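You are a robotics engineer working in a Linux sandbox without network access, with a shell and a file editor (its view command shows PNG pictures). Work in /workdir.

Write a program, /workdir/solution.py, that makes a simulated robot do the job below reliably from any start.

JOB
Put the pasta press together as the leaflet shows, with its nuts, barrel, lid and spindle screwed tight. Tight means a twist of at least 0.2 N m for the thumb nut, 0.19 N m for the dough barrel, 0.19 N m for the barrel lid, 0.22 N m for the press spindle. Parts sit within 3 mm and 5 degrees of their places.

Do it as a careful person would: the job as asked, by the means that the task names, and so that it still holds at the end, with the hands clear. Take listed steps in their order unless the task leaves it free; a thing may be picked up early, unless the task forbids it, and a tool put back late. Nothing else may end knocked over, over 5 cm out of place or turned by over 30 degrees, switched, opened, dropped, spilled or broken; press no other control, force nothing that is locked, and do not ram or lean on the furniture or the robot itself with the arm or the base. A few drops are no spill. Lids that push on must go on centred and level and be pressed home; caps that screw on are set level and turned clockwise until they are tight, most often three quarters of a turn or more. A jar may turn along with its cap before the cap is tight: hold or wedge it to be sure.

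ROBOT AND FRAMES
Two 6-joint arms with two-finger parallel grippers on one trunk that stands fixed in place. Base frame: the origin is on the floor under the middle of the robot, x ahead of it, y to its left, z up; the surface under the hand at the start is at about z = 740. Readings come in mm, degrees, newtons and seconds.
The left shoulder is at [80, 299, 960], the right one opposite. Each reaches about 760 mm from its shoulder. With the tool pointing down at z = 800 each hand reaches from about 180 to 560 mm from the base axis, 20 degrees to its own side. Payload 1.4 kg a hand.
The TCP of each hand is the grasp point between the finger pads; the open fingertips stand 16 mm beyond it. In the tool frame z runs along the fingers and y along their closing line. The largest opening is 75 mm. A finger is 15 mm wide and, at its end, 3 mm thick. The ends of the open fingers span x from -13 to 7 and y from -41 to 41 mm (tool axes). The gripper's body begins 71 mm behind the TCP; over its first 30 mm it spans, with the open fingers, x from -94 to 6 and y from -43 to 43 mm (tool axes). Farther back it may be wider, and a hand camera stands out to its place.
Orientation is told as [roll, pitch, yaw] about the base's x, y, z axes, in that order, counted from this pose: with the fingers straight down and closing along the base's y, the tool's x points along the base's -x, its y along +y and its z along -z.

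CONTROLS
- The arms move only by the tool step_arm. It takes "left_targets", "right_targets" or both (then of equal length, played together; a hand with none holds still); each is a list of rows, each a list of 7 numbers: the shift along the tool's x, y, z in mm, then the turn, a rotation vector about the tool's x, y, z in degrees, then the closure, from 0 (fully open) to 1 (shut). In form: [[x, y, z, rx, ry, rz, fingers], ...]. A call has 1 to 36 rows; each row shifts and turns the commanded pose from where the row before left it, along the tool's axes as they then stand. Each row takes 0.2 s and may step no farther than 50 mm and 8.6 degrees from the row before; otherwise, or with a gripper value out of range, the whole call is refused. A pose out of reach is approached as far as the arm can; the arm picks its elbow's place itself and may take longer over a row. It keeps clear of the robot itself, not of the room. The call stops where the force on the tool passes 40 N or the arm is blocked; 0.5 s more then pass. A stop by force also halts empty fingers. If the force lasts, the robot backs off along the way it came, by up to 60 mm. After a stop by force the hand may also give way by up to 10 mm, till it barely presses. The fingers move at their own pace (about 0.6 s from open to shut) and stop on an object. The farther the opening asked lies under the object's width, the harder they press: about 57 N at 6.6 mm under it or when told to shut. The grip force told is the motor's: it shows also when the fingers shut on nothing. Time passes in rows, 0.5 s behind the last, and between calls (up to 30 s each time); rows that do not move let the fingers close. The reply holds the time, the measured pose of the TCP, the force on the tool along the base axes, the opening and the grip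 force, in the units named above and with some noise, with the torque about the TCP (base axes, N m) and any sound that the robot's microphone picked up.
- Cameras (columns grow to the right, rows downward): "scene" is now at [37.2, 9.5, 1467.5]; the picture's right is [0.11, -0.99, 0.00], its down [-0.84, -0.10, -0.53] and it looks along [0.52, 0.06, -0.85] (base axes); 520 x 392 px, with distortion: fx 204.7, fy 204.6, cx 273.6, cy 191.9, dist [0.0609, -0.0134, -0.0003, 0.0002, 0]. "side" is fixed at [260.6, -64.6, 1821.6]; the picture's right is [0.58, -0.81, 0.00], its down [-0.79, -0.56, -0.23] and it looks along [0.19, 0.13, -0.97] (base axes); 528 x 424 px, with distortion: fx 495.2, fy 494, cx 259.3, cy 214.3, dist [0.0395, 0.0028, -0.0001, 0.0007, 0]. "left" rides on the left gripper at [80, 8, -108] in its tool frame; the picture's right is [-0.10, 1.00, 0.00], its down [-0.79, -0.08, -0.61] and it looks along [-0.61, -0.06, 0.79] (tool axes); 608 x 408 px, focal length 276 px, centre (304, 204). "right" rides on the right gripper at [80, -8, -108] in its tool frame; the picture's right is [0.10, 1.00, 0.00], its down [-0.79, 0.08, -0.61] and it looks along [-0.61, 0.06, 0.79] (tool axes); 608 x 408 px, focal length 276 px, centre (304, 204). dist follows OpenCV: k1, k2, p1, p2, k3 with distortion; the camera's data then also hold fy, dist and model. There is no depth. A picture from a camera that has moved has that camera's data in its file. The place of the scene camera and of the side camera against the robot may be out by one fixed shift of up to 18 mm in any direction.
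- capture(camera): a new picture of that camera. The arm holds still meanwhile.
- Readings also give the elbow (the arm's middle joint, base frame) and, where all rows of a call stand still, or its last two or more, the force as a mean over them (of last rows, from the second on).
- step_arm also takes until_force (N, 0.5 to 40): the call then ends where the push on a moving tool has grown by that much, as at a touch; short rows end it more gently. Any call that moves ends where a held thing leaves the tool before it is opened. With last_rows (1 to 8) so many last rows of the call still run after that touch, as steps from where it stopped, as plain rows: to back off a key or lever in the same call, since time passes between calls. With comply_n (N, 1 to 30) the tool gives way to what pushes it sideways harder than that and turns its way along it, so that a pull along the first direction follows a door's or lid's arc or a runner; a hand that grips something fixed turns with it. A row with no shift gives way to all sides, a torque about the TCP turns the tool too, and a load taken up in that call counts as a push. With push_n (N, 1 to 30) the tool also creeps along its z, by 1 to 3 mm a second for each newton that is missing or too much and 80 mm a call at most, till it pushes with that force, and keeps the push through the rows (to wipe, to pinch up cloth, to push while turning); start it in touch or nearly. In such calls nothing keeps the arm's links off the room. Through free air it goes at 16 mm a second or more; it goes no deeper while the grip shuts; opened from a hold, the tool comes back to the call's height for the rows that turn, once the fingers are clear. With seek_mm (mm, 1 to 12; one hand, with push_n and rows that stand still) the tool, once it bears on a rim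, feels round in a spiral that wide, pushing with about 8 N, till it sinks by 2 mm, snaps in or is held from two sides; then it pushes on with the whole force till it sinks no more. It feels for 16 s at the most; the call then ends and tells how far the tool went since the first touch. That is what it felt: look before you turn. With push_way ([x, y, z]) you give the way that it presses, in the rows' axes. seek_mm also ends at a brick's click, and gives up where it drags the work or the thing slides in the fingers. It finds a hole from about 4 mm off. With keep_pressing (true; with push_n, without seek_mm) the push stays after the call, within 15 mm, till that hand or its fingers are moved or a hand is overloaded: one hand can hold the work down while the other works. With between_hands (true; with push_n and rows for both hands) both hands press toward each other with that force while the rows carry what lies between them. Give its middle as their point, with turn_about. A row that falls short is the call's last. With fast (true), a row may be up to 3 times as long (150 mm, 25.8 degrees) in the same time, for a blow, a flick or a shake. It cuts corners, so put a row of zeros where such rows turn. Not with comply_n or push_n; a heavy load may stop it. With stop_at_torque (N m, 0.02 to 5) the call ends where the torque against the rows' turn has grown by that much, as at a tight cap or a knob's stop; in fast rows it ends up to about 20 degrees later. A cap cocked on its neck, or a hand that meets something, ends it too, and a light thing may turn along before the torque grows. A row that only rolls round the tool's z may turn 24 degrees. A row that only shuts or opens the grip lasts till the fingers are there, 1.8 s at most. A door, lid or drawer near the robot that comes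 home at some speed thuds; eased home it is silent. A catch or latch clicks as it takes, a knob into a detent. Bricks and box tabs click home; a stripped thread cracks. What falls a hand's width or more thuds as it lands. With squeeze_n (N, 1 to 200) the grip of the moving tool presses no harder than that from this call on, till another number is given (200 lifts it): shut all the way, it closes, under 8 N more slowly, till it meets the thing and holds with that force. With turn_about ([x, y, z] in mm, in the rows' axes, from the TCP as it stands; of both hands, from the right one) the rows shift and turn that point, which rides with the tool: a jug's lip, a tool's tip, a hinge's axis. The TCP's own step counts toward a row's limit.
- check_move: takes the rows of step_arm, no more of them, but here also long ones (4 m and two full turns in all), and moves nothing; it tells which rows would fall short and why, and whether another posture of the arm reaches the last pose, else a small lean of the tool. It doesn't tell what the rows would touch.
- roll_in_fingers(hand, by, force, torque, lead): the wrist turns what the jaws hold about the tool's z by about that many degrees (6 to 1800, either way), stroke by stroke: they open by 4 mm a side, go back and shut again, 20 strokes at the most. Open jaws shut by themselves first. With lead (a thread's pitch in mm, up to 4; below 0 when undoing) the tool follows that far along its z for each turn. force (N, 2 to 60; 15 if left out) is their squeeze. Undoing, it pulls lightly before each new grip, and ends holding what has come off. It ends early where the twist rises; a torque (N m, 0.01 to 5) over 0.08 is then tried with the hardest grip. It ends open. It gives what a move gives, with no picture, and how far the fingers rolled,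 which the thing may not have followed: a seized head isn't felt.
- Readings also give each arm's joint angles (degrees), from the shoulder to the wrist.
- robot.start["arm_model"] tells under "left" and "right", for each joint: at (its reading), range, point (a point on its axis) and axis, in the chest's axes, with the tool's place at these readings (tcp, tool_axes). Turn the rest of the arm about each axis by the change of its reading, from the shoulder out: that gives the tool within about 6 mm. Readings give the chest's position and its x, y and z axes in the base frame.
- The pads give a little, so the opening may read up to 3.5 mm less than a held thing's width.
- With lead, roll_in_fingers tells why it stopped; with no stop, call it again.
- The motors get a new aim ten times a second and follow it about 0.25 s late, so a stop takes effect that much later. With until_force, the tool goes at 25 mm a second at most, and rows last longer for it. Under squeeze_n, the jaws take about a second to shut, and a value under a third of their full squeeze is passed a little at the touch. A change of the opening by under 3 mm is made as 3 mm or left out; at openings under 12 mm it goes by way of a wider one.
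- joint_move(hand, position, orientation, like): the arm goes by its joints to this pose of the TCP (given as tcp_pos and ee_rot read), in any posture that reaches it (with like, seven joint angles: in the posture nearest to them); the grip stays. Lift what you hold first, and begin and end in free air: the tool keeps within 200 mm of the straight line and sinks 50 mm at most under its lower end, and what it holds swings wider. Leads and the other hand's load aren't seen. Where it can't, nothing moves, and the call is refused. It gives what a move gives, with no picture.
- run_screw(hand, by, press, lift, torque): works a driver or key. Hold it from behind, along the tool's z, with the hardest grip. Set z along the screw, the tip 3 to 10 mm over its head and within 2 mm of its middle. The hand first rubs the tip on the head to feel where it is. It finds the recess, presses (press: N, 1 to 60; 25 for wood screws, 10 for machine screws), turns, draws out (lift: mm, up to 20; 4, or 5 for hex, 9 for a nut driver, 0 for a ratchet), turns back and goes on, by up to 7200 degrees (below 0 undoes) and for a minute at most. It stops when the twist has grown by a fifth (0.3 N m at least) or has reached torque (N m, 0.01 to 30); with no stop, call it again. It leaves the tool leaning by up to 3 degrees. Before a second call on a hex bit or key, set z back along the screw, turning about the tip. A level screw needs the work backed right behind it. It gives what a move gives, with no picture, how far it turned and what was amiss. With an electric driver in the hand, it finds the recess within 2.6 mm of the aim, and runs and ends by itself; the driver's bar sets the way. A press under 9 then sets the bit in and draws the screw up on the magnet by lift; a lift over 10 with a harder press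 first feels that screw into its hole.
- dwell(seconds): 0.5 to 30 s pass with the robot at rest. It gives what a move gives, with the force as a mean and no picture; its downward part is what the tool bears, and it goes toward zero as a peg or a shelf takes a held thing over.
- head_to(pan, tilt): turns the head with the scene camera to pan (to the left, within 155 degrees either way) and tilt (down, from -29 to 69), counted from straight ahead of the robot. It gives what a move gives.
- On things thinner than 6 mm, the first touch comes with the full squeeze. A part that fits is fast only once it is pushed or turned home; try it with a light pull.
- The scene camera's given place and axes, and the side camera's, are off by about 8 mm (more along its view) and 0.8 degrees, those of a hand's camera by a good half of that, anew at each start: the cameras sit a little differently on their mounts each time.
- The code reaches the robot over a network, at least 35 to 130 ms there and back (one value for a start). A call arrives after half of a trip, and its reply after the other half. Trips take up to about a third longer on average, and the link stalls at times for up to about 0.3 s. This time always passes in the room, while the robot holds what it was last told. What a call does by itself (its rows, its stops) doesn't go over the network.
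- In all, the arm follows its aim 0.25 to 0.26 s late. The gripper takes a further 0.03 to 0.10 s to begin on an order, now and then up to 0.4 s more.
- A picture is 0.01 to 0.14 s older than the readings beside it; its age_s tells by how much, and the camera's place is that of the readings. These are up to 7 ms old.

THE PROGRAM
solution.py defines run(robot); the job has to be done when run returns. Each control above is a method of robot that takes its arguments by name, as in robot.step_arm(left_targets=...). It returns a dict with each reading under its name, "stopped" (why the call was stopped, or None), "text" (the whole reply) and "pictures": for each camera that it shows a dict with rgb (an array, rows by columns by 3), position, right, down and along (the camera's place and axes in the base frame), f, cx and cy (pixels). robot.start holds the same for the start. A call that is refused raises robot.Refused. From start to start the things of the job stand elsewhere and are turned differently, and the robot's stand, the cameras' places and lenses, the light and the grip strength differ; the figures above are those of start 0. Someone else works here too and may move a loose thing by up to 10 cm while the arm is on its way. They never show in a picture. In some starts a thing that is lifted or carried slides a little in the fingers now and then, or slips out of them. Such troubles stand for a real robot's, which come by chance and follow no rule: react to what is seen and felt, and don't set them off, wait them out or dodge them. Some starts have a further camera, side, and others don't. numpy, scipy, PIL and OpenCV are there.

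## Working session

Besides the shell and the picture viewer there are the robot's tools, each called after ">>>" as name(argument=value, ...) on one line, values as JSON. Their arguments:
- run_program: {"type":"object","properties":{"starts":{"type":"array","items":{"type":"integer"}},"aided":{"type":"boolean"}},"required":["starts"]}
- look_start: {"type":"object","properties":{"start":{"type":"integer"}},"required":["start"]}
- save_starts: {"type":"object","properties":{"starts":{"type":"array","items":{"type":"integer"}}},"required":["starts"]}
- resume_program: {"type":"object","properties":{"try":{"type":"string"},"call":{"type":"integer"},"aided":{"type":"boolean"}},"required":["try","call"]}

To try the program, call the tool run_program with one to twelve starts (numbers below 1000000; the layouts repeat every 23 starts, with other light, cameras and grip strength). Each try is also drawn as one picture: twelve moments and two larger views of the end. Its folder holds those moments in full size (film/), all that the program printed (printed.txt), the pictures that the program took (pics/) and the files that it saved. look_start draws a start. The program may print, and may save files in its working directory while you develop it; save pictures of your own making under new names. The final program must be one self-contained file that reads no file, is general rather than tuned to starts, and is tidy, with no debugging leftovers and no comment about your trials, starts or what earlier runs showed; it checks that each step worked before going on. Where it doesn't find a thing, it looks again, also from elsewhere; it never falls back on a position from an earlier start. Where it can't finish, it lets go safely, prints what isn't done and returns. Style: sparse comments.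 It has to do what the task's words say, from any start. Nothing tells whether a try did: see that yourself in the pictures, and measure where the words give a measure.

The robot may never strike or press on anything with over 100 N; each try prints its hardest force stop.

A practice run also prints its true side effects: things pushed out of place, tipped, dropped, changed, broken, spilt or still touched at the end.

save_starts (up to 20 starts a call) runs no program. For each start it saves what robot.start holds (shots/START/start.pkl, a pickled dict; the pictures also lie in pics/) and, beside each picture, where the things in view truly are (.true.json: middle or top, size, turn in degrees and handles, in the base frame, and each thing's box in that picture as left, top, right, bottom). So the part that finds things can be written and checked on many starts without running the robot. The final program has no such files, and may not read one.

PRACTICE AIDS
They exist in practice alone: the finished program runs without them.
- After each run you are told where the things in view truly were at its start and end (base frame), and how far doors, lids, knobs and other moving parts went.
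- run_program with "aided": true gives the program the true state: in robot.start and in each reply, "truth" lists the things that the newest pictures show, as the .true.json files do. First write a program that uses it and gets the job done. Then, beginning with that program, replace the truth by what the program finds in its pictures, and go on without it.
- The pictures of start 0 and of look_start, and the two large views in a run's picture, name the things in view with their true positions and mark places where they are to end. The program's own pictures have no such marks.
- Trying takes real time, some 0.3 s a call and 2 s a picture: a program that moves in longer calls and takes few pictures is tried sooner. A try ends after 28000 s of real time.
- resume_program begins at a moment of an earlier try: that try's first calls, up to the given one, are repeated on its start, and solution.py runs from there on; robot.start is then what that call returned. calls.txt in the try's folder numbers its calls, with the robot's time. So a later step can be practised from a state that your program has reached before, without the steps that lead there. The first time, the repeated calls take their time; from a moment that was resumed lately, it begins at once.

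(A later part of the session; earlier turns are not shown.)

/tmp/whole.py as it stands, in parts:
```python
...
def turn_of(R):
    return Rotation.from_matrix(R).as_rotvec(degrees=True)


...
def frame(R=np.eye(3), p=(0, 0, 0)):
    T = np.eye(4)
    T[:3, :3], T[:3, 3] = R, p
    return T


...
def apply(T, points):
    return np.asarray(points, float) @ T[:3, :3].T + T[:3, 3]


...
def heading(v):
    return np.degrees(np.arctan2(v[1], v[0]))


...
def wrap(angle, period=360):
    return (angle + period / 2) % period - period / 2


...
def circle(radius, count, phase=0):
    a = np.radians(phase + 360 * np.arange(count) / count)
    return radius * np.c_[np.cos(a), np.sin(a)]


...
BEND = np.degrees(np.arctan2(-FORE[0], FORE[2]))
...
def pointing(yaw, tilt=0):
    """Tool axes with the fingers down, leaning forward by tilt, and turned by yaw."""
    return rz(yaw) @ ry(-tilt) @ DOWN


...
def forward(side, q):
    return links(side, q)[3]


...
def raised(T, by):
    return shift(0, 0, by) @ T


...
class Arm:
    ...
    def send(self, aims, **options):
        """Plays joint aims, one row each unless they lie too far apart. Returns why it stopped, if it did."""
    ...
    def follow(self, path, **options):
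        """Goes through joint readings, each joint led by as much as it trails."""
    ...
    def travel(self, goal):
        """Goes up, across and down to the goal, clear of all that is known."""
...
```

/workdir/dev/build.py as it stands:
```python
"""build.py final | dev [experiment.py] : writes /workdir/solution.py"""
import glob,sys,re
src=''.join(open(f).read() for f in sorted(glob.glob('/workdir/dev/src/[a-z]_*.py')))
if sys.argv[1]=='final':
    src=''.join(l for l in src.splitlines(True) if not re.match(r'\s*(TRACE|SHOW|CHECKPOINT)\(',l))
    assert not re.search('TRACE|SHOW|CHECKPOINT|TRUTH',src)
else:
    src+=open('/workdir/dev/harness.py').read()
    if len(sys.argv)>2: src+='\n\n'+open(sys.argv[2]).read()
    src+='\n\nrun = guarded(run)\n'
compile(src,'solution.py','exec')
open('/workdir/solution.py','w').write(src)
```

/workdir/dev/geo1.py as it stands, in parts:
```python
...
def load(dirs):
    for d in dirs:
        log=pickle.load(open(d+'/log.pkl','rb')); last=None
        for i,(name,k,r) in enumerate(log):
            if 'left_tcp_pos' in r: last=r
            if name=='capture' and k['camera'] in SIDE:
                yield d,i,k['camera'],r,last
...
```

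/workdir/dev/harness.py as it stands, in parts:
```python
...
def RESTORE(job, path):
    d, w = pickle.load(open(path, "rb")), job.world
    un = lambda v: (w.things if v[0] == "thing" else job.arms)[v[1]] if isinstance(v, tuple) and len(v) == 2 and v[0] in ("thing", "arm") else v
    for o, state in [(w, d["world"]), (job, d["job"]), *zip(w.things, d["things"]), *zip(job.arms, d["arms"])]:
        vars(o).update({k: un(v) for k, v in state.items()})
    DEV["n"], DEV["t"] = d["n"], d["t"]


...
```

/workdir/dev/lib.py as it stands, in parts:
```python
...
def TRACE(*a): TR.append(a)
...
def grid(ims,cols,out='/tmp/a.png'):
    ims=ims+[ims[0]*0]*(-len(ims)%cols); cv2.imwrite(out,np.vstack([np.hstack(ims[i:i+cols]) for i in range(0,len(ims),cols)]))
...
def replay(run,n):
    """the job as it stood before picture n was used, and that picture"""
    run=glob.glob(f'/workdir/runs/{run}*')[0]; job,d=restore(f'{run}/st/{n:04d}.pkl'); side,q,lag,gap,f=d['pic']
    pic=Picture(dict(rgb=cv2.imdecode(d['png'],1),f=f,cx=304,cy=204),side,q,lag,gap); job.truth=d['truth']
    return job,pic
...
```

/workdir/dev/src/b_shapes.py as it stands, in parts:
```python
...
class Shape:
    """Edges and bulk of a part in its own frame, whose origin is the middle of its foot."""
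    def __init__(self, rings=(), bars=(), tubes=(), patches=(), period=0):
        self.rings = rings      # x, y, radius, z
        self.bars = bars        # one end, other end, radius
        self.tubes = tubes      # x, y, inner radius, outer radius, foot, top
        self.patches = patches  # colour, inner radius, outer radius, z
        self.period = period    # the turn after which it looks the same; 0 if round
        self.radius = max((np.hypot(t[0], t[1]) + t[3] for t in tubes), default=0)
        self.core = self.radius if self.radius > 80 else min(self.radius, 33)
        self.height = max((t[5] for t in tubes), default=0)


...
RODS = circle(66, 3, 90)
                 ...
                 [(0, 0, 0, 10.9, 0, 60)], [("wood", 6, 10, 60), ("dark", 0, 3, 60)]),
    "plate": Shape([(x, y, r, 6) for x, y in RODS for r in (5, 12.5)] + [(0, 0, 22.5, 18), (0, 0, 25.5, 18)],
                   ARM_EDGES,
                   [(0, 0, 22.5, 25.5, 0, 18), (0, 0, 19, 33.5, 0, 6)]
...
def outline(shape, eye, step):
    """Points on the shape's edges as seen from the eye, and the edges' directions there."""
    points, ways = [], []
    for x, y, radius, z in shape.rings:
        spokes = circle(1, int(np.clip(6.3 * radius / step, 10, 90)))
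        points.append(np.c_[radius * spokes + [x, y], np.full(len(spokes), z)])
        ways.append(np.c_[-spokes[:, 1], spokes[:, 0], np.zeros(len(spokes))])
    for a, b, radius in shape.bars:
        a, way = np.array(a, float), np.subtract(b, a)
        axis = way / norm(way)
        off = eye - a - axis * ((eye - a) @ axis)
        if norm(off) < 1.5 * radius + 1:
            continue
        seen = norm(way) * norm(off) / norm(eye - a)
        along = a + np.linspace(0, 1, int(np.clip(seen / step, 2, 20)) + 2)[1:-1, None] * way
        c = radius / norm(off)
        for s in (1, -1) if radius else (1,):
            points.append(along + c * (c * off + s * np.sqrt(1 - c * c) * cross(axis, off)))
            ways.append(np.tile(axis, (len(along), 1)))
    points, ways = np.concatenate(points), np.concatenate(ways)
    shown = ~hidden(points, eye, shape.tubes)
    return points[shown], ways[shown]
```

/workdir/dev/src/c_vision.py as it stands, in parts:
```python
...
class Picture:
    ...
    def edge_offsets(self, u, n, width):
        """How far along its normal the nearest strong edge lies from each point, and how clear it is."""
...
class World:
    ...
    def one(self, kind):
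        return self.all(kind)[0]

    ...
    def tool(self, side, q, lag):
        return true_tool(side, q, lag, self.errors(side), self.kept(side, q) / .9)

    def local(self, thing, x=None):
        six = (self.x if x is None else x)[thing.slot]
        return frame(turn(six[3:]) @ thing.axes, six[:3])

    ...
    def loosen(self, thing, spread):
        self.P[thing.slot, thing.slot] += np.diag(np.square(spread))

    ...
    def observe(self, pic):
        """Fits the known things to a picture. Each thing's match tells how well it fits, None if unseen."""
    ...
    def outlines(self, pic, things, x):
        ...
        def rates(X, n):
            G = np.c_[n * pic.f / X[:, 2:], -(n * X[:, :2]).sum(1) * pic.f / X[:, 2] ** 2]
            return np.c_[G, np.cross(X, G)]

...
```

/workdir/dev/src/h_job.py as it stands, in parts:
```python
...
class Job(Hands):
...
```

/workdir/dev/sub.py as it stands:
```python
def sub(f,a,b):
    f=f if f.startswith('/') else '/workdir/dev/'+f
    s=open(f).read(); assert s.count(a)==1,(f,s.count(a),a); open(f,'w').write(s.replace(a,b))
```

```bash
cd /workdir/runs/019_start5; grep -v "settle\|look\|held" out.txt | cut -c1-260
```

```text
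255s #181 PUT IN leg 1 0.0 right Grip(yaw=29.672983135989355, tilt=10, wall=0) Grip(yaw=41.94039975020612, tilt=10, wall=0)
264s #191 take leg pinch at [-1.81 -0.53  6.38] lean [ 0.15  0.09 -0.19]
266s #192 gap 21.1 59.1
278s #204 peck leg [0.95 0.8  5.84] [-1.25 -0.39 -4.16] lean 0.73 [-0.14  1.66 -0.04  0.15 -0.2  -0.02]
280s #205 slide [ -0.18   0.06 -22.68] [-0.31  1.32  0.84 -1.36 -1.17 -0.11]
281s #206 slide [ -0.28  -0.3  -40.14] [-0.29  1.47  0.85 -1.52 -1.16 -0.08]
283s #207 slide [ -0.85   0.57 -58.14] [ 0.03  1.5   0.66 -1.28 -1.13 -0.06]
284s #208 slide [ -0.01  -0.2  -75.42] [-0.3   1.46  0.89 -1.57 -1.24 -0.1 ]
285s #209 slide [  0.06   0.33 -78.1 ] [-0.17  1.59  0.72 -1.35 -1.24 -0.73]
286s #210 home [ -0.46  -0.36 -79.45] [-0.04  1.84 -0.06  0.01 -0.11  0.06]
290s #214 FITTED leg 0.82 [-57.34 -32.52  13.61] 0.18
290s #214    truth (365,-28 z14-74 yaw-44 tilt0) (257,-68 z14-74 yaw-92 tilt0) (300,-16 z0-95 yaw20 tilt0)
290s #214 CHECKPOINT leg
290s #214 PUT IN leg 2 0.0 right Grip(yaw=18.227088252666835, tilt=10, wall=0) Grip(yaw=46.050167217030165, tilt=10, wall=0)
306s #228 take leg pinch at [-0.69  0.62  5.84] lean [-0.26  0.75 -0.08]
307s #229 gap 20.3 58.8
320s #241 peck leg [1.35 1.72 5.02] [-0.98 -0.51 -5.54] lean 0.34 [-0.06  1.49 -0.13  0.16  0.01  0.01]
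322s #242 slide [ -0.2    0.03 -23.68] [-0.02  1.72  0.29 -0.86  0.91 -0.95]
323s #243 slide [ -1.26  -0.35 -42.14] [-0.02  2.27 -0.66 -0.12 -0.84  0.67]
325s #244 slide [ -0.06  -0.17 -59.5 ] [-0.01  1.96  0.06 -0.72  0.91 -0.83]
326s #245 slide [ -1.22  -0.6  -77.59] [ 0.01  1.95 -0.12 -0.68 -0.79  0.7 ]
327s #246 slide [ -0.24  -0.74 -78.01] [ 0.02  1.93 -1.77  1.72  0.93 -0.91]
328s #247 home [ -0.34  -0.66 -78.26] [-0.02  1.98 -0.07  0.1   0.1  -0.02]
332s #251 FITTED leg 0.77 [ 56.77 -32.56  13.55] 0.15
332s #251    truth (365,-28 z14-74 yaw-44 tilt0) (257,-68 z14-74 yaw-92 tilt0) (277,45 z14-74 yaw4 tilt0) (300,-16 z0-95 yaw20 tilt0)
332s #251 CHECKPOINT leg
332s #251 PUT IN plate 0 0.8 right Grip(yaw=44.238040101537834, tilt=30, wall=0) Grip(yaw=390.7042666438686, tilt=30, wall=0)
346s #262 take plate pinch at [-0.66  0.92  6.55] lean [-0.42  0.46  0.05]
347s #263 gap 50.3 59.2
373s #285 peck plate [ -9.56 -11.7   -2.65] [-10.   -13.64  -5.9 ] lean 3.17 [ 0.11  1.38 -0.1  -0.09 -0.05  0.17]
374s #286 slide [ -7.37 -11.81  -9.88] [ 0.01  3.65  1.38 -6.53 -0.36  0.99]
376s #287 slide [ -7.76 -11.35  -9.97] [-0.04  3.64  1.35 -6.48 -1.35 -1.18]
378s #288 home [ -7.63 -12.57 -10.28] [ 0.01  3.51  0.03 -0.19 -0.26 -0.02]
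381s #292 FITTED plate 0.23 [ 0. -0. 74.] 0.03
381s #292    truth (308,-32 z62-121 yaw-99 tilt13) (300,-16 z0-95 yaw20 tilt0)
381s #292 CHECKPOINT plate
381s #292 END cpu 4
```

```bash
cd /workdir/runs/019_start5; sed -n '/PUT IN plate/,$p' out.txt | cut -c1-200; ls ov | tail -12; cd /workdir/dev; cat mont.py
```

```text
332s #251 PUT IN plate 0 0.8 right Grip(yaw=44.238040101537834, tilt=30, wall=0) Grip(yaw=390.7042666438686, tilt=30, wall=0)
337s #253 look plate:0.61 barrel:0.85
338s #255 look plate:0.65
338s #255 settle [ 1.1   2.84 -2.65 -0.15  0.29  0.35]
339s #256 settle [-1.24 -0.45 -3.15 -0.21  0.79  0.04]
341s #257 settle [-0.54  2.93 -5.39 -0.46  0.24  0.63]
342s #258 settle [ 1.96 -1.3   1.57 -0.36 -0.22 -0.23]
344s #259 settle [-1.47 -0.51 -0.06  0.1   0.72 -0.05]
345s #260 settle [-1.48 -0.22  0.05  0.08  0.72  0.05]
345s #261 look plate:0.53
345s #261 settle [-1.34  0.36  0.08  0.09  0.73  0.06]
346s #262 settle [-1.02  0.3   0.21 -0.04  0.6   0.17]
346s #262 take plate pinch at [-0.66  0.92  6.55] lean [-0.42  0.46  0.05]
347s #263 gap 50.3 59.2
349s #265 look plate*:0.58 lid:0.71
349s #265 held 0.58 [ 8.56  0.43 22.14] [0.2  0.13 0.28 0.19 0.25 0.14]
355s #267 look base:0.89 dish:0.83 leg:0.63 leg:0.74 leg:0.94 plate*:0.55 nut:0.82 barrel:0.91 lid:0.75
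355s #267 held 0.55 [ 8.56  0.43 22.18] [0.15 0.1  0.23 0.14 0.18 0.11]
356s #269 look base:0.82 dish:0.79 leg:0.90 leg:0.91 leg:0.81 plate*:0.41 nut:0.70 barrel:0.86 lid:0.87
356s #269 held 0.41 [ 8.56  0.43 22.18] [0.15 0.1  0.23 0.14 0.18 0.11]
356s #269 settle [ 7.57 11.71  8.64  3.12 -2.21 -0.46]
358s #270 settle [ 7.44 11.41  8.51  2.98 -2.17 -0.21]
359s #271 settle [ 7.74 11.36  8.36  2.88 -2.15 -0.04]
360s #272 settle [ 8.12 11.05  8.35  2.72 -2.34 -0.07]
361s #273 settle [ 8.31 10.86  8.11  2.65 -2.36 -0.11]
362s #274 settle [ 8.48 10.87  7.89  2.66 -2.23 -0.07]
363s #275 settle [ 8.71 10.96  7.48  2.66 -2.23 -0.08]
364s #277 look base:0.83 dish:0.79 leg:0.81 leg:0.85 leg:0.80 plate*:0.36 nut:0.78 barrel:0.86 lid:0.84
364s #277 held 0.36 [ 8.56  0.43 22.18] [0.15 0.1  0.23 0.14 0.18 0.11]
364s #277 settle [ 8.52 11.09  7.82  2.75 -2.22 -0.19]
365s #278 settle [ 8.7  11.02  7.62  2.75 -2.22 -0.2 ]
366s #279 settle [ 9.13 10.58  7.5   2.69 -2.14 -0.23]
367s #280 settle [ 8.79 10.73  7.79  2.69 -2.14 -0.15]
368s #281 settle [ 9.   10.65  7.69  2.69 -2.14 -0.2 ]
369s #282 settle [ 8.67 10.91  7.69  2.68 -2.15 -0.06]
370s #283 settle [ 8.52 11.18  7.65  2.67 -2.12 -0.07]
373s #285 peck plate [ -9.56 -11.7   -2.65] [-10.   -13.64  -5.9 ] lean 3.17 [ 0.11  1.38 -0.1  -0.09 -0.05  0.17]
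374s #286 slide [ -7.37 -11.81  -9.88] [ 0.01  3.65  1.38 -6.53 -0.36  0.99]
376s #287 slide [ -7.76 -11.35  -9.97] [-0.04  3.64  1.35 -6.48 -1.35 -1.18]
378s #288 home [ -7.63 -12.57 -10.28] [ 0.01  3.51  0.03 -0.19 -0.26 -0.02]
381s #292 look base:0.73 dish:0.79 leg:0.61 leg:0.73 plate:0.23 nut:0.82 die:0.85 barrel:0.91
381s #292 FITTED plate 0.23 [ 0. -0. 74.] 0.03
381s #292    truth (308,-32 z62-121 yaw-99 tilt13) (300,-16 z0-95 yaw20 tilt0)
381s #292 CHECKPOINT plate
381s #292 END cpu 4
0233.jpg
0235.jpg
0240.jpg
0251.jpg
0253.jpg
0255.jpg
0261.jpg
0265.jpg
0267.jpg
0269.jpg
0277.jpg
0292.jpg
import sys
from PIL import Image, ImageDraw
def mont(files,out,cols=2,scale=1.0,crop=None):
    ims=[Image.open(f).convert('RGB') for f in files]
    if crop: ims=[i.crop(crop) for i in ims]
    ims=[i.resize((int(i.width*scale),int(i.height*scale)),Image.LANCZOS) for i in ims]
    w=max(i.width for i in ims);h=max(i.height for i in ims)
    W=Image.new('RGB',(w*cols,h*((len(ims)+cols-1)//cols)))
    for k,i in enumerate(ims):
        ImageDraw.Draw(i).text((3,3),files[k].split('/')[-1],fill=(0,255,0))
        W.paste(i,((k%cols)*w,(k//cols)*h))
    W.save(out)
if __name__=='__main__':
    mont(sys.argv[4:],sys.argv[1],int(sys.argv[2]),float(sys.argv[3]))
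```

```bash
cd /workdir/runs/019_start5; python /workdir/dev/mont.py /tmp/a.png 2 0.7 ov/0261.jpg ov/0265.jpg ov/0267.jpg ov/0269.jpg
```

```text
(no output)
```

View /tmp/a.png

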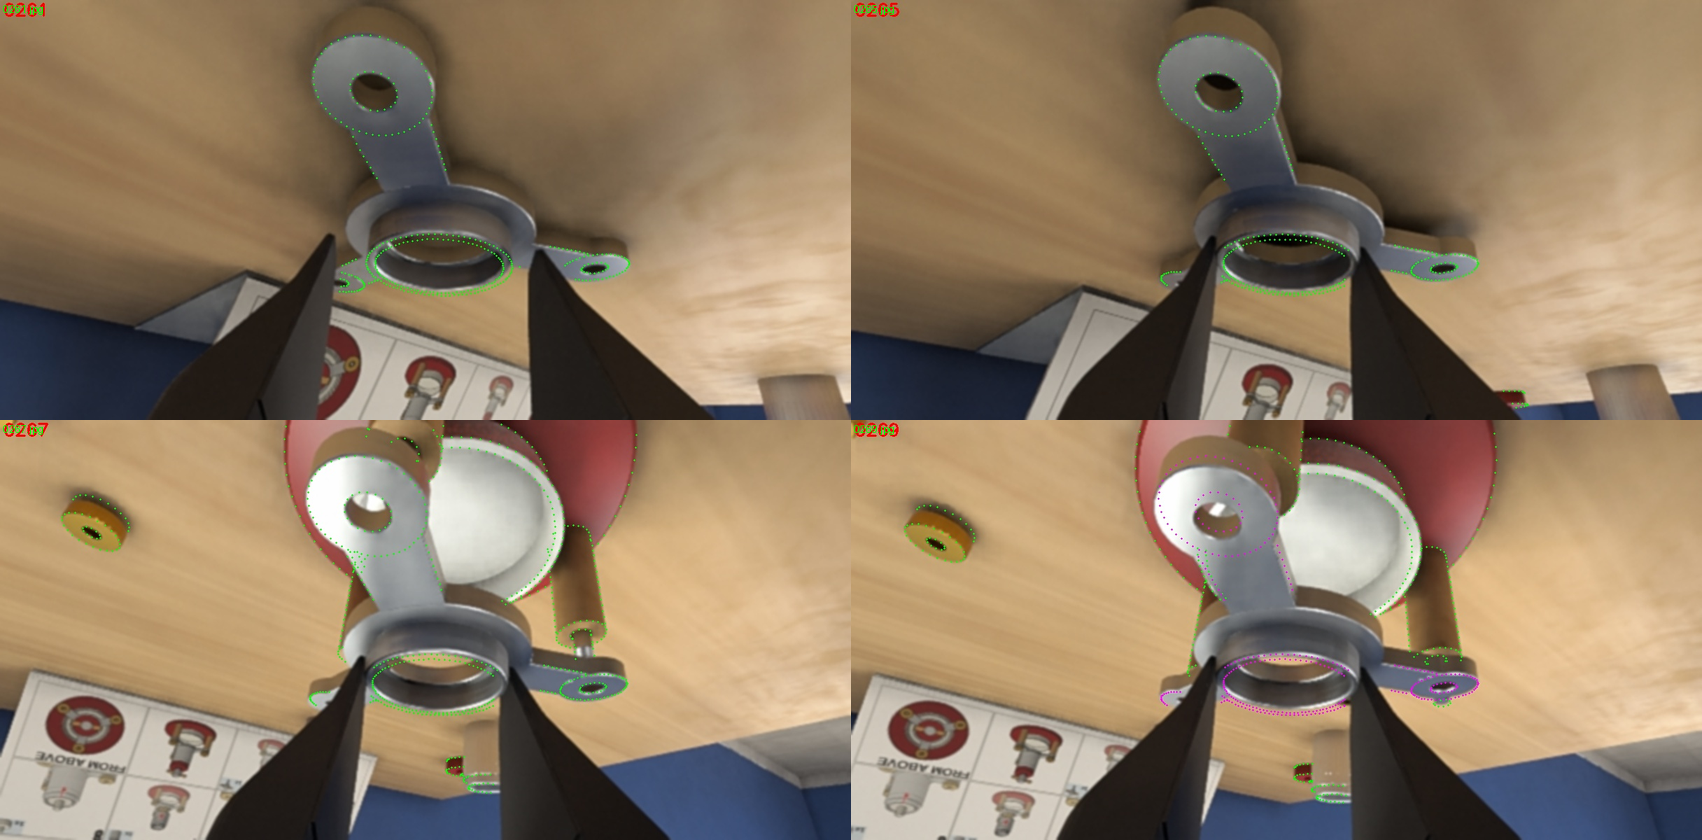

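```bash
cd /workdir/runs/019_start5; python -c "
import pickle,numpy as np
np.set_printoptions(precision=2,suppress=True,linewidth=200)
for s in pickle.load(open('sends.pkl','rb')):
    if 262<s[2]<275 or s[2]>284: print(s[0],s[2],'aim',s[5][-1],'q',s[6],'lag',s[5][-1]-s[6],'F',s[8])
"; grep -n "^26[6-9]" -A0 calls.txt
```

```text
grip 263 aim [  4.66  68.24  48.83  39.71 -20.07 -38.05] q [  4.64  68.53  48.79  39.52 -20.11 -38.11] lag [ 0.02 -0.29  0.04  0.19  0.04  0.06] F [0.2 0.7 0.3]
follow 264 aim [  4.61  64.32  44.92  46.42 -20.11 -38.13] q [  4.53  67.9   47.39  45.33 -20.16 -38.1 ] lag [ 0.09 -3.58 -2.48  1.09  0.05 -0.03] F [ 1.8 -0.7 -7.8]
follow 266 aim [ 51.95   8.69 120.11  22.27  10.47  16.76] q [ 51.5   10.87 120.39  24.71   8.99  15.77] lag [ 0.45 -2.18 -0.28 -2.44  1.48  0.99] F [ 4.9  6.7 -3.7]
follow 268 aim [ 51.83  12.78 122.25  18.73  10.2   14.31] q [ 51.51  11.91 122.43  21.53   9.11  14.68] lag [ 0.32  0.87 -0.18 -2.8   1.09 -0.37] F [0.8 0.4 3.2]
follow 270 aim [ 51.94   9.28 122.41  17.67   9.13  16.48] q [ 51.55  11.76 122.45  21.44   9.05  15.05] lag [ 0.39 -2.48 -0.04 -3.78  0.08  1.43] F [ 5.3  5.2 -3.5]
follow 271 aim [ 51.99   9.18 121.4   17.65   9.03  16.6 ] q [ 51.6   11.68 122.51  21.39   9.09  15.26] lag [ 0.39 -2.5  -1.1  -3.74 -0.06  1.34] F [ 3.5  2.6 -6.6]
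follow 272 aim [ 52.     9.18 121.38  17.62   7.98  16.61] q [ 51.53  11.66 122.5   21.4    8.69  15.29] lag [ 0.47 -2.48 -1.12 -3.79 -0.71  1.32] F [ 2.9  3.4 -4.4]
follow 273 aim [ 51.99   9.18 121.38  17.62   9.93  16.62] q [ 51.54  11.62 122.5   21.41   8.91  15.3 ] lag [ 0.45 -2.44 -1.12 -3.79  1.02  1.32] F [ 3.3  4.3 -5.5]
follow 274 aim [ 51.99   9.2  121.36  17.61  10.21  16.62] q [ 51.62  11.55 122.57  21.35   9.07  15.36] lag [ 0.37 -2.35 -1.2  -3.74  1.14  1.26] F [ 3.8  1.6 -5.6]
follow 285 aim [ 51.67  13.4  122.68  21.31   9.06  15.48] q [ 51.55  12.02 122.78  21.41   9.1   15.3 ] lag [ 0.11  1.38 -0.1  -0.09 -0.05  0.17] F [-1.3 -0.6  3. ]
follow 286 aim [ 51.59  16.02 125.22  12.43   9.15  16.64] q [ 51.58  12.37 123.85  18.96   9.52  15.65] lag [ 0.01  3.65  1.38 -6.53 -0.36  0.99] F [-4.8 -2.2 16.9]
follow 287 aim [ 51.59  16.02 125.22  12.43   8.1   14.34] q [ 51.63  12.38 123.87  18.91   9.45  15.52] lag [-0.04  3.64  1.35 -6.48 -1.35 -1.18] F [-4.9 -3.3 17.4]
follow 288 aim [ 51.63  15.9  123.87  18.91   9.45  15.52] q [ 51.63  12.39 123.84  19.1    9.71  15.54] lag [ 0.01  3.51  0.03 -0.19 -0.26 -0.02] F [-5.1 -4.3 12. ]
relax 289 aim [ 51.63  12.14 123.84  19.1    9.71  15.54] q [ 51.64  12.18 123.96  19.01   9.77  15.53] lag [-0.02 -0.04 -0.11  0.09 -0.06  0.01] F [-0.2  2.   2.5]
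grip 290 aim [ 51.63  12.14 123.84  19.1    9.71  15.54] q [ 51.73  12.25 123.83  18.86   9.77  15.57] lag [-0.1  -0.1   0.02  0.24 -0.05 -0.04] F [1.8 1.7 0.9]
follow 291 aim [ 53.96   0.43 119.83  33.9   11.71  18.39] q [ 53.63   1.31 121.73  32.05  10.69  17.84] lag [ 0.34 -0.88 -1.9   1.85  1.02  0.55] F [ 2.1 -1.5 -4.2]
266:266 354.9 s step_arm
267:267 355.0 s capture
268:268 356.3 s step_arm
269:269 356.5 s capture
```

```bash
cd /workdir/dev; cat > t17.py <<'EOF'
from lib import *
S=[]
for r in sys.argv[1:]:
    for f in glob.glob(f'/workdir/runs/{r}*/sends.pkl'): S+=pickle.load(open(f,'rb'))
def jac(side,q,point=(0,0,0)):
    T=forward(side,q); moved=[forward(side,q+.1*u) for u in np.eye(6)]
    return np.array([np.r_[apply(M,point)-apply(T,point),turn_of(M[:3,:3]@T[:3,:3].T)] for M in moved]).T*10
lag=[];tau=[]
for s in S:
    if len(s)<10: continue
    J=jac(s[1],s[6]); t=J[:3].T@s[8]*57.3/1000+J[3:].T@s[9]
    lag.append(s[5][-1]-s[6]); tau.append(t)
lag=np.array(lag);tau=np.array(tau); print(len(lag))
for j in range(6):
    A=np.c_[lag[:,j],np.ones(len(lag))]; c=np.linalg.lstsq(A,tau[:,j],rcond=None)[0]
    print(j,np.round(c,4),'res',np.std(A@c-tau[:,j]).round(3),'lag sd',lag[:,j].std().round(2))
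EOF
python t17.py 018 019 014
```

```text
361
0 [-1.27 -0.03] res 0.353 lag sd 1.13
1 [-0.17 -0.18] res 1.261 lag sd 1.21
2 [-1.61 -0.53] res 1.21 lag sd 1.09
3 [-0.28 -0.23] res 1.329 lag sd 2.64
4 [-0.19  0.  ] res 0.16 lag sd 2.05
5 [-0.13  0.01] res 0.11 lag sd 0.86
```

```bash
cd /workdir/dev; python t17.py 018 019; cat >> t17.py <<'EOF'
for i in range(len(lag)-40,len(lag)): print(lag[i],tau[i])
EOF
python t17.py 019 | tail -40
```

```text
195
0 [-0.29 -0.03] res 0.266 lag sd 0.2
1 [-0.51 -0.11] res 0.934 lag sd 1.34
2 [-1.16 -0.65] res 0.979 lag sd 0.75
3 [ 0.03 -0.22] res 0.974 lag sd 1.4
4 [-0.08  0.01] res 0.123 lag sd 0.58
5 [-0.07 -0.01] res 0.073 lag sd 0.51
[-0.01  1.96  0.06 -0.72  0.91 -0.83] [-0.05 -1.15 -0.8  -0.02 -0.1   0.1 ]
[ 0.01  1.95 -0.12 -0.68 -0.79  0.7 ] [ 0.17 -1.36 -0.88  0.02  0.01 -0.06]
[ 0.02  1.93 -1.77  1.72  0.93 -0.91] [ 0.28  1.07  2.8   1.9  -0.22  0.08]
[-0.02  1.98 -0.07  0.1   0.1  -0.02] [ 0.21 -1.14 -1.   -0.23 -0.11  0.01]
[-0.02 -0.11 -0.08  0.06  0.08 -0.02] [-0.22 -0.29 -1.04 -0.76  0.09 -0.05]
[-0.05 -0.11 -0.09  0.05 -0.02 -0.05] [-0.22 -0.13 -0.92 -0.78  0.07 -0.02]
[ 0.39 -1.36 -1.99  2.08  0.17  0.81] [-0.31  1.61  1.39  0.23  0.17 -0.15]
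[ 0.08  1.46  0.6  -1.19 -0.86 -0.72] [ 0.3  -1.94 -1.67 -0.75 -0.14  0.04]
[ 0.37  2.17 -2.68 -0.47  1.01  0.92] [ 0.88  1.54  3.43  3.03 -0.43  0.41]
[-0.   -0.15  0.32  0.03 -0.07  0.06] [-0.06  0.24  0.23  0.13  0.02  0.05]
[ 0.52  1.95 -1.7   1.58  1.22  0.69] [ 0.55  2.79  4.54  3.74 -0.29  0.35]
[-0.01 -0.35  0.01 -0.2   0.04  0.17] [-0.06 -1.07 -0.9  -0.49 -0.02 -0.13]
[-0.05 -0.12 -0.39  0.74 -0.17  0.01] [-0.81 -3.18 -4.33 -3.23  0.21 -0.39]
[ 0.   -0.22 -0.08  0.41 -0.04  0.18] [-0.43 -0.71 -1.39 -1.21  0.17 -0.17]
[ 0.02 -0.28  0.05  0.2   0.    0.13] [-0.28 -0.33 -0.33 -0.22  0.1  -0.06]
[ 0.02 -0.29  0.04  0.19  0.04  0.06] [ 0.4  -0.16 -0.11 -0.02 -0.17  0.03]
[ 0.09 -3.58 -2.48  1.09  0.05 -0.03] [-0.55  3.71  1.63 -0.21  0.39 -0.13]
[ 0.45 -2.18 -0.28 -2.44  1.48  0.99] [ 0.31  0.62 -1.72 -1.57 -0.25  0.06]
[ 0.32  0.87 -0.18 -2.8   1.09 -0.37] [-0.21 -0.86 -0.89 -0.09 -0.01  0.09]
[ 0.39 -2.48 -0.04 -3.78  0.08  1.43] [-0.05  0.58 -1.51 -1.33 -0.01 -0.12]
[ 0.39 -2.5  -1.1  -3.74 -0.06  1.34] [-0.18  1.8   0.36 -0.53  0.04 -0.15]
[ 0.47 -2.48 -1.12 -3.79 -0.71  1.32] [-0.03  1.06 -0.33 -0.71  0.06  0.03]
[ 0.45 -2.44 -1.12 -3.79  1.02  1.32] [ 0.23  1.37 -0.33 -0.83 -0.18 -0.04]
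[ 0.37 -2.35 -1.2  -3.74  1.14  1.26] [-0.5   1.54  0.31 -0.45  0.1  -0.14]
[ 0.36 -2.28 -1.16 -3.87  1.17  1.24] [-0.33  1.69  0.26 -0.52  0.06 -0.1 ]
[ 0.35 -2.26 -1.2  -3.87  1.18  1.24] [-0.23  1.6   0.45 -0.37 -0.06 -0.06]
[ 0.34 -2.32 -1.14 -3.9   1.16  1.36] [-0.2   1.26 -0.39 -0.82 -0.01 -0.17]
[ 0.05 -2.24 -1.24 -3.79  1.11  1.29] [-0.15  1.46 -0.08 -0.64 -0.04 -0.14]
[-0.2  -2.27 -1.26 -3.76  1.13  1.27] [-0.01  1.91  0.91 -0.16 -0.12 -0.13]
[-0.1  -2.28 -1.23 -3.78  1.12  1.29] [ 0.11  1.48  0.29 -0.41 -0.18 -0.12]
[-0.23 -2.28 -1.23 -3.8   1.1   1.22] [ 0.1   1.36  0.14 -0.45 -0.15 -0.11]
[-0.03 -2.23 -1.29 -3.74  0.15  1.28] [ 0.25  1.81  1.01 -0.01 -0.15 -0.07]
[ 0.17 -2.23 -1.29 -3.77  0.04  1.29] [-0.18  1.37  0.52 -0.2   0.02 -0.08]
[ 0.11  1.38 -0.1  -0.09 -0.05  0.17] [ 0.2  -0.6  -0.1   0.38 -0.04 -0.03]
[ 0.01  3.65  1.38 -6.53 -0.36  0.99] [ 0.65 -4.68 -2.51  0.45  0.24 -0.09]
[-0.04  3.64  1.35 -6.48 -1.35 -1.18] [ 0.08 -4.75 -2.31  0.63  0.5   0.18]
[ 0.01  3.51  0.03 -0.19 -0.26 -0.02] [ 0.15 -3.08 -0.71  0.95  0.3   0.01]
[-0.02 -0.04 -0.11  0.09 -0.06  0.01] [ 0.37 -1.08 -1.32 -0.59  0.02  0.14]
[-0.1  -0.1   0.02  0.24 -0.05 -0.04] [-0.06 -0.56 -1.14 -0.62 -0.    0.01]
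[ 0.34 -0.88 -1.9   1.85  1.02  0.55] [-0.71  1.21  1.17  0.17  0.24 -0.17]
```

```bash
cd /workdir/dev; cat > exp/x6.py <<'EOF'
def wiggle(arm):
    q = arm.q.copy()
    out = []
    for s in (-1, 1, -1, 1):
        arm.send(list(np.linspace(arm.aim, q + s * np.array([2, 3.5, -3.5, 5, 3, 3]) - [0, 1, 1, 1, 0, 0], 4)[1:]) + [q + s * np.array([2, 3.5, -3.5, 5, 3, 3]) - [0, 1, 1, 1, 0, 0]])
        out.append(arm.aim - arm.q)
        TRACE("w", arm.q, out[-1], arm.force)
    out = np.array(out)
    TRACE("WIG q", q, "mean", out.mean(0), "half", (out[1] + out[3] - out[0] - out[2]) / 4, "dz/dq", arm.rates((8, 0, 20))[2])
    arm.follow([q])


def run(robot):
    job = Job(robot)
    RESTORE(job, "/workdir/runs/019_start5/st/0265.pkl")
    w = job.world
    w.P = np.float64(w.P)
    arm = job.arms[1]
    arm.travel(raised(arm.tool(), 70))
    wiggle(arm)
    for xy, yaw, tilt in (((300, -16), 30, 30), ((300, -16), 30, 0), ((300, -16), 100, 10), ((450, -250), 0, 20), ((300, -16), 30, 15)):
        arm.travel(frame(pointing(yaw, tilt), [*xy, 930]))
        wiggle(arm)
EOF
python build.py dev exp/x6.py
```

```text
(no output)
```

>>> resume_program(try="019_start5", call=265, aided=true)

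```text
start 5: the program ran to its end; ended at 409 s after 36 calls; force stops 0; side effects: pp plate is still touched; picture: runs/020_start5/film.png
truly, at the start (base frame, mm): pasta press base middle [520.0, -18.0, 787.0], turned -89.0 degrees; pasta dish middle [522.0, 347.0, 753.0], turned 10.0 degrees; three-armed plate middle [646.0, -216.0, 749.0], turned -86.0 degrees; wooden leg middle [345.0, -135.0, 770.0], turned -58.0 degrees; wooden leg middle [495.0, -211.0, 770.0], turned -118.0 degrees; wooden leg middle [537.0, -143.0, 770.0], turned -24.0 degrees; pasta die middle [408.0, 126.0, 749.0], turned 35.0 degrees; dough piston middle [658.0, 56.0, 761.0], turned 170.0 degrees; dough barrel middle [528.0, 226.0, 778.0], turned -5.0 degrees; barrel lid middle [661.0, 302.0, 751.0], turned 166.0 degrees; press spindle middle [388.0, -368.0, 767.0], turned 114.0 degrees; thumb nut middle [421.0, -464.0, 747.0], turned -34.0 degrees; thumb nut middle [380.0, -206.0, 747.0], turned -32.0 degrees; thumb nut middle [439.0, -169.0, 747.0], turned 22.0 degrees; spindle holder middle [525.0, -365.0, 755.0], turned -90.0 degrees; small reamer cone middle [565.0, -545.0, 760.0], turned -90.0 degrees
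truly, at the end (base frame, mm): pasta press base middle [300.0, -16.0, 787.0], turned 20.0 degrees; pasta dish middle [300.0, -16.0, 767.0], turned -33.0 degrees; three-armed plate middle [304.0, -28.0, 888.0], turned -99.0 degrees; wooden leg middle [365.0, -28.0, 784.0], turned -44.0 degrees; wooden leg middle [257.0, -68.0, 784.0], turned -92.0 degrees; wooden leg middle [277.0, 45.0, 784.0], turned 4.0 degrees; pasta die middle [408.0, 126.0, 749.0], turned 35.0 degrees; dough piston middle [658.0, 56.0, 761.0], turned 170.0 degrees; dough barrel middle [528.0, 226.0, 778.0], turned -5.0 degrees; barrel lid middle [661.0, 302.0, 751.0], turned 166.0 degrees; press spindle middle [388.0, -368.0, 767.0], turned 114.0 degrees; thumb nut middle [421.0, -464.0, 747.0], turned -34.0 degrees; thumb nut middle [380.0, -206.0, 747.0], turned -32.0 degrees; thumb nut middle [439.0, -169.0, 747.0], turned 22.0 degrees; spindle holder middle [525.0, -365.0, 755.0], turned -90.0 degrees
```

```bash
cd /workdir/runs/020_start5; cut -c1-240 out.txt
```

```text
352s #267 w [  2.67  65.65  40.99  55.03 -21.49 -40.31] [-0.27 -3.98  0.39 -2.42 -1.68 -0.79] [18.2  1.3 -3.6]
353s #268 w [  6.21  67.05  37.37  61.04 -17.87 -36.11] [ 0.19  1.62 -3.    1.56  0.69  1.01] [-12.2  -1.3  -2.8]
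355s #269 w [  2.6   65.3   41.41  54.93 -21.3  -40.35] [-0.2  -3.63 -0.03 -2.33 -1.88 -0.75] [18.6  0.4 -3.2]
356s #270 w [  6.24  67.41  36.92  61.34 -17.49 -35.92] [ 0.16  1.26 -2.54  1.27  0.32  0.82] [-17.6  -2.2  -3.7]
356s #270 WIG q [  4.4   66.17  38.88  58.6  -20.18 -38.1 ] mean [-0.03 -1.18 -1.3  -0.48 -0.64  0.07] half [ 0.21  2.62 -1.47  1.89  1.14  0.84] dz/dq [ 0.   -9.07 -4.81 -0.41 -0.45  0.08]
364s #273 w [ 49.78   5.61 114.14  33.63   5.87  13.28] [-0.56 -2.12 -0.08 -2.85 -0.88 -0.63] [ 4.2  7.6 -1.6]
365s #274 w [ 52.94   9.73 109.64  40.38   9.74  17.57] [ 0.28  0.75 -2.58  0.39  1.25  1.08] [-3.7 -7.  -6. ]
366s #275 w [ 49.85   5.02 114.67  33.24   6.15  13.54] [-0.62 -1.54 -0.61 -2.46 -1.16 -0.9 ] [ 3.9  6.8 -1. ]
368s #276 w [ 53.06   9.77 109.7   40.39   9.7   18.06] [ 0.17  0.71 -2.64  0.38  1.29  0.59] [-2.8 -8.3 -6.3]
368s #276 WIG q [ 51.23   7.99 111.56  36.78   7.99  15.65] mean [-0.18 -0.55 -1.48 -1.13  0.13  0.03] half [ 0.41  1.28 -1.13  1.52  1.14  0.8 ] dz/dq [ 0.   -5.77 -4.99 -0.75  0.26 -0.04]
373s #279 w [45.11 31.97 76.09 69.58 -3.2  11.13] [-0.61 -2.63  0.07 -0.7  -1.49 -0.74] [ 6.9  8.  -2.3]
375s #280 w [48.43 35.14 71.69 76.27  0.69 15.71] [ 0.07  1.2  -2.53  2.6   0.62  0.68] [-6.6 -8.7 -5.7]
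376s #281 w [45.04 31.47 76.2  69.28 -3.07 11.05] [-0.54 -2.13 -0.04 -0.41 -1.62 -0.66] [ 7.4  8.4 -1.5]
378s #282 w [48.16 35.08 72.1  76.13  0.33 15.44] [ 0.34  1.26 -2.95  2.75  0.97  0.95] [-7.7 -9.2 -6.2]
378s #282 WIG q [46.5  33.84 73.65 74.88 -1.7  13.39] mean [-0.19 -0.57 -1.37  1.06 -0.38  0.06] half [ 0.39  1.81 -1.38  1.62  1.18  0.76] dz/dq [ 0.   -5.91 -3.25  1.14 -0.22 -0.02]
384s #285 w [ 48.46  22.73  89.16  60.5  -11.79 -54.82] [-0.51 -2.49  0.21 -1.67 -1.09 -0.71] [ 4.5  7.2 -2.2]
385s #286 w [ 51.63  26.31  85.06  66.98  -8.11 -50.5 ] [ 0.32  0.93 -2.69  1.86  1.23  0.98] [-6.4 -8.5 -6.4]
386s #287 w [ 48.47  22.63  89.3   60.21 -11.87 -54.57] [-0.52 -2.39  0.07 -1.37 -1.01 -0.96] [ 6.1  6.6 -1.5]
388s #288 w [ 51.81  26.22  85.17  66.93  -8.1  -50.32] [ 0.13  1.02 -2.8   1.9   1.22  0.79] [-5.6 -7.9 -4.8]
388s #288 WIG q [ 49.95  24.74  86.87  64.83  -9.88 -52.53] mean [-0.15 -0.73 -1.3   0.18  0.09  0.02] half [ 0.37  1.71 -1.44  1.7   1.14  0.86] dz/dq [ 0.   -5.95 -3.91  0.45  0.24  0.06]
394s #291 w [ 5.21 20.02 94.58 46.47 -0.85  1.62] [-0.34 -2.88  0.46 -2.32 -1.03 -0.61] [ 9.7  1.8 -1.5]
396s #292 w [ 8.37 23.27 90.87 52.79  2.91  6.01] [ 0.5   0.87 -2.83  1.36  1.22  1.  ] [-10.7  -2.7  -5.9]
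397s #293 w [ 5.15 19.55 94.66 46.56 -0.79  1.75] [-0.29 -2.41  0.38 -2.4  -1.08 -0.74] [ 8.8  1.2 -1.9]
398s #294 w [ 8.69 23.03 90.97 52.77  3.18  6.22] [ 0.18  1.12 -2.93  1.39  0.95  0.79] [-8.7 -2.7 -6.7]
398s #294 WIG q [ 6.87 21.64 92.54 50.16  1.13  4.01] mean [ 0.01 -0.82 -1.23 -0.49  0.01  0.11] half [ 0.33  1.82 -1.65  1.87  1.07  0.78] dz/dq [ 0.   -6.3  -4.49 -0.16  0.08 -0.03]
404s #297 w [47.41 18.25 95.96 51.45  1.09 13.28] [-0.47 -2.16 -0.18 -1.71 -1.14 -0.62] [ 5.9  7.7 -1.8]
405s #298 w [50.8  22.07 91.53 58.26  5.07 17.92] [ 0.14  1.02 -2.75  1.48  0.88  0.74] [-4.8 -8.6 -5.4]
406s #299 w [47.47 17.96 96.4  51.14  1.33 13.62] [-0.53 -1.87 -0.62 -1.4  -1.38 -0.95] [ 5.9  6.9 -1.5]
408s #300 w [50.51 21.95 91.83 57.99  4.78 17.93] [ 0.42  1.13 -3.05  1.75  1.17  0.74] [-4.3 -7.1 -6.2]
408s #300 WIG q [48.94 20.59 93.28 55.74  2.95 15.67] mean [-0.11 -0.47 -1.65  0.03 -0.12 -0.02] half [ 0.39  1.55 -1.25  1.59  1.14  0.76] dz/dq [ 0.   -5.85 -4.13  0.21 -0.   -0.03]
409s #301 END cpu 0
```

```bash
cd /workdir/dev; cat > t18.py <<'EOF'
from lib import *
S=[]
for r in sys.argv[1:]:
    for f in glob.glob(f'/workdir/runs/{r}*/sends.pkl'): S+=[(f.split('/')[3],s) for s in pickle.load(open(f,'rb'))]
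D=[[] for _ in range(6)]
for run,s in S:
    if s[0]!='follow' or (len(s)>7 and s[7] not in (None,'leg','nut','dish')): continue
    aims=np.vstack([s[4],s[5]])
    if len(aims)<4: continue
    q=s[6]; lag=aims[-1]-q
    if abs(lag).max()>4.5: continue
    lev=np.sin(np.radians([q[1], q[1]+q[2]-BEND, q[1]+q[2]+q[3]]))*[.79,.4,.11]; lev=np.cumsum(lev[::-1])[::-1]
    for j in range(6):
        d=aims[-2,j]-aims[-3,j]; tot=q[j]-s[3][j]
        d2=aims[-3,j]-aims[-4,j]
        if abs(d)>.3 and d*d2>0 and abs(d+d2)>1.2 and (tot*d>0 and abs(tot)>1 or len(aims)>9): D[j].append((np.sign(d),lag[j],lev[j-1] if 1<=j<=3 else 0,abs(d),run+str(s[1])))
for j in range(6):
    s,l,g,d=(np.array([r[k] for r in D[j]]) for k in range(4)); runs=[r[4] for r in D[j]]
    for name,A in (('const',np.c_[s,s*0+1]),('grav',np.c_[s,s*0+1,s*g,g]),('grav+speed',np.c_[s,s*0+1,s*g,g,s*np.minimum(d,6)])):
        c=np.linalg.lstsq(A,l,rcond=None)[0]; r=l-A@c
        print(j+1,len(l),name,c,'sd',r.std().round(2))
    print('    by run', {u:round(float(np.mean((r*s)[np.array(runs)==u])),2) for u in sorted(set(runs)) if runs.count(u)>8})
EOF
python t18.py 010 011 012 013 014 015 016 017 018 019
```

```text
1 12 const [-0.17  0.16] sd 0.31
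1 12 grav [-0.17  0.16  0.    0.  ] sd 0.31
1 12 grav+speed [ 0.15  0.12  0.    0.   -0.06] sd 0.3
    by run {}
2 143 const [ 1.43 -0.1 ] sd 0.43
2 143 grav [ 0.59 -0.14  1.09 -0.08] sd 0.38
2 143 grav+speed [ 0.67 -0.14  1.06 -0.08 -0.03] sd 0.38
    by run {'011_start01': -0.09, '011_start21-1': 0.07, '014_start121': -0.09, '015_start5-1': 0.04, '018_start5-1': 0.1, '019_start5-1': 0.14}
3 103 const [ 1.15 -0.45] sd 0.63
3 103 grav [-0.57  0.99  4.36 -3.62] sd 0.61
3 103 grav+speed [-0.7   1.03  4.84 -3.72 -0.03] sd 0.61
    by run {'011_start01': 0.05, '011_start21-1': 0.08, '015_start5-1': -0.04, '018_start5-1': -0.02, '019_start5-1': -0.14}
4 146 const [1.34 0.16] sd 0.47
4 146 grav [1.2  0.03 8.51 7.5 ] sd 0.46
4 146 grav+speed [1.11 0.03 7.46 7.11 0.04] sd 0.45
    by run {'011_start01': 0.17, '011_start21-1': 0.44, '014_start121': 0.05, '015_start5-1': -0.02, '018_start5-1': 0.04, '019_start5-1': -0.15}
5 3 const [ 0.92 -0.  ] sd 0.03
5 3 grav [ 0.92 -0.    0.    0.  ] sd 0.03
5 3 grav+speed [ 2.15 -0.25  0.    0.   -1.48] sd 0.0
    by run {}
6 19 const [0.68 0.03] sd 0.32
6 19 grav [0.68 0.03 0.   0.  ] sd 0.32
6 19 grav+speed [ 0.69  0.03  0.    0.   -0.01] sd 0.32
    by run {}
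```

```bash
cd /workdir/dev; export PYTHONPATH=.; cat > /tmp/e.py <<'EOF'
from sub import sub
sub('src/b_shapes.py','''        self.rings = rings      # x, y, radius, z
''','''        self.rings = rings      # x, y, radius, z, and for an arc its middle's heading and half its angle
''')
sub('src/b_shapes.py','''    for x, y, radius, z in shape.rings:
        spokes = circle(1, int(np.clip(6.3 * radius / step, 10, 90)))
''','''    for x, y, radius, z, *arc in shape.rings:
        spokes = circle(1, int(np.clip(6.3 * radius / step, 10, 90)))
        if arc:
            spokes = spokes[abs(wrap(heading(spokes.T) - arc[0])) < arc[1]]
''')
sub('src/b_shapes.py','''    "plate": Shape([(x, y, r, 6) for x, y in RODS for r in (5, 12.5)] + [(0, 0, 22.5, 18), (0, 0, 25.5, 18)],
''','''    "plate": Shape([ring for x, y in RODS for ring in ((x, y, 5, 6), (x, y, 12.5, 6, heading((x, y)), 125),
                                                       (0, 0, 33.5, 6, heading((-x, -y)), 41))]
                   + [(0, 0, 22.5, 18), (0, 0, 25.5, 18)],
''')
EOF
python /tmp/e.py; cat > t19.py <<'EOF'
from lib import *
ims=[]
for n in (253,255,261,265,267,269):
    job,pic=replay('019',n); w=job.world; p=w.one('plate')
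    if p.parent: w.loosen(p,[1,.3,1,1,3,1])
    w.observe(pic); print(n,p.match,w.local(p)[:3,3])
    X,u,nn=list(w.outlines(pic,[p],w.x))[0][1:]
    e,c=pic.edge_offsets(u,nn,1.5)
    im=cv2.resize(np.uint8(pic.image[:,:,::-1]),None,fx=3,fy=3,interpolation=cv2.INTER_CUBIC)
    for a,b,cc in zip(u,e,c): cv2.circle(im,tuple(int(v) for v in (a+.5)*3),2,(0,255,0) if abs(b)<1 and cc>.6 else (0,255,255) if abs(b)<1 else (255,0,255),-1)
    ims.append(im[:750,550:1400])
grid([ims[i] for i in (1,2,4,5)],2)
EOF
python t19.py
```

```text
Traceback (most recent call last):
  File "/workdir/dev/t19.py", line 1, in <module>
    from lib import *
  File "/workdir/dev/lib.py", line 4, in <module>
    exec(compile(_src,'/tmp/whole.py','exec'))
    ~~~~^^^^^^^^^^^^^^^^^^^^^^^^^^^^^^^^^^^^^^
  File "/tmp/whole.py", line 6, in <module>
    import cv2
ModuleNotFoundError: No module named 'cv2'
```

View /tmp/a.png

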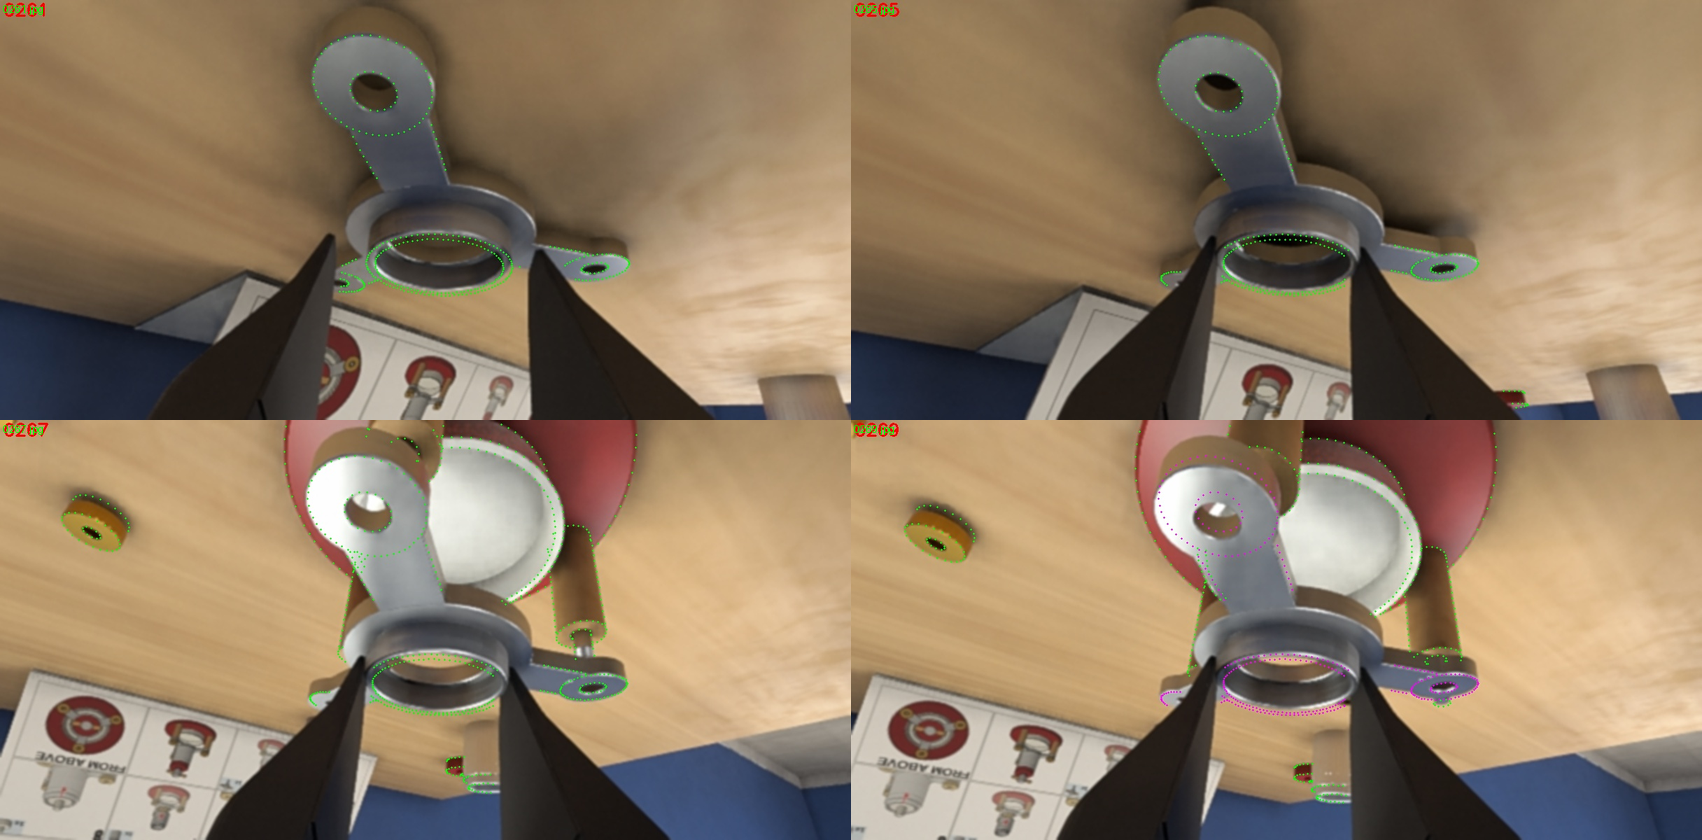

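```bash
cd /workdir/dev; echo $PYTHONPATH; python t19.py
```

```text
253 0.7259792 [ 627.1  -219.66  740.3 ]
255 0.7144164 [ 627.1  -219.25  740.3 ]
261 0.5709219 [ 627.24 -218.98  740.3 ]
265 0.60945964 [ 9.34  0.38 23.1 ]
267 0.5254604 [ 9.7   0.32 23.16]
269 0.59897333 [ 8.91  0.39 22.59]
```

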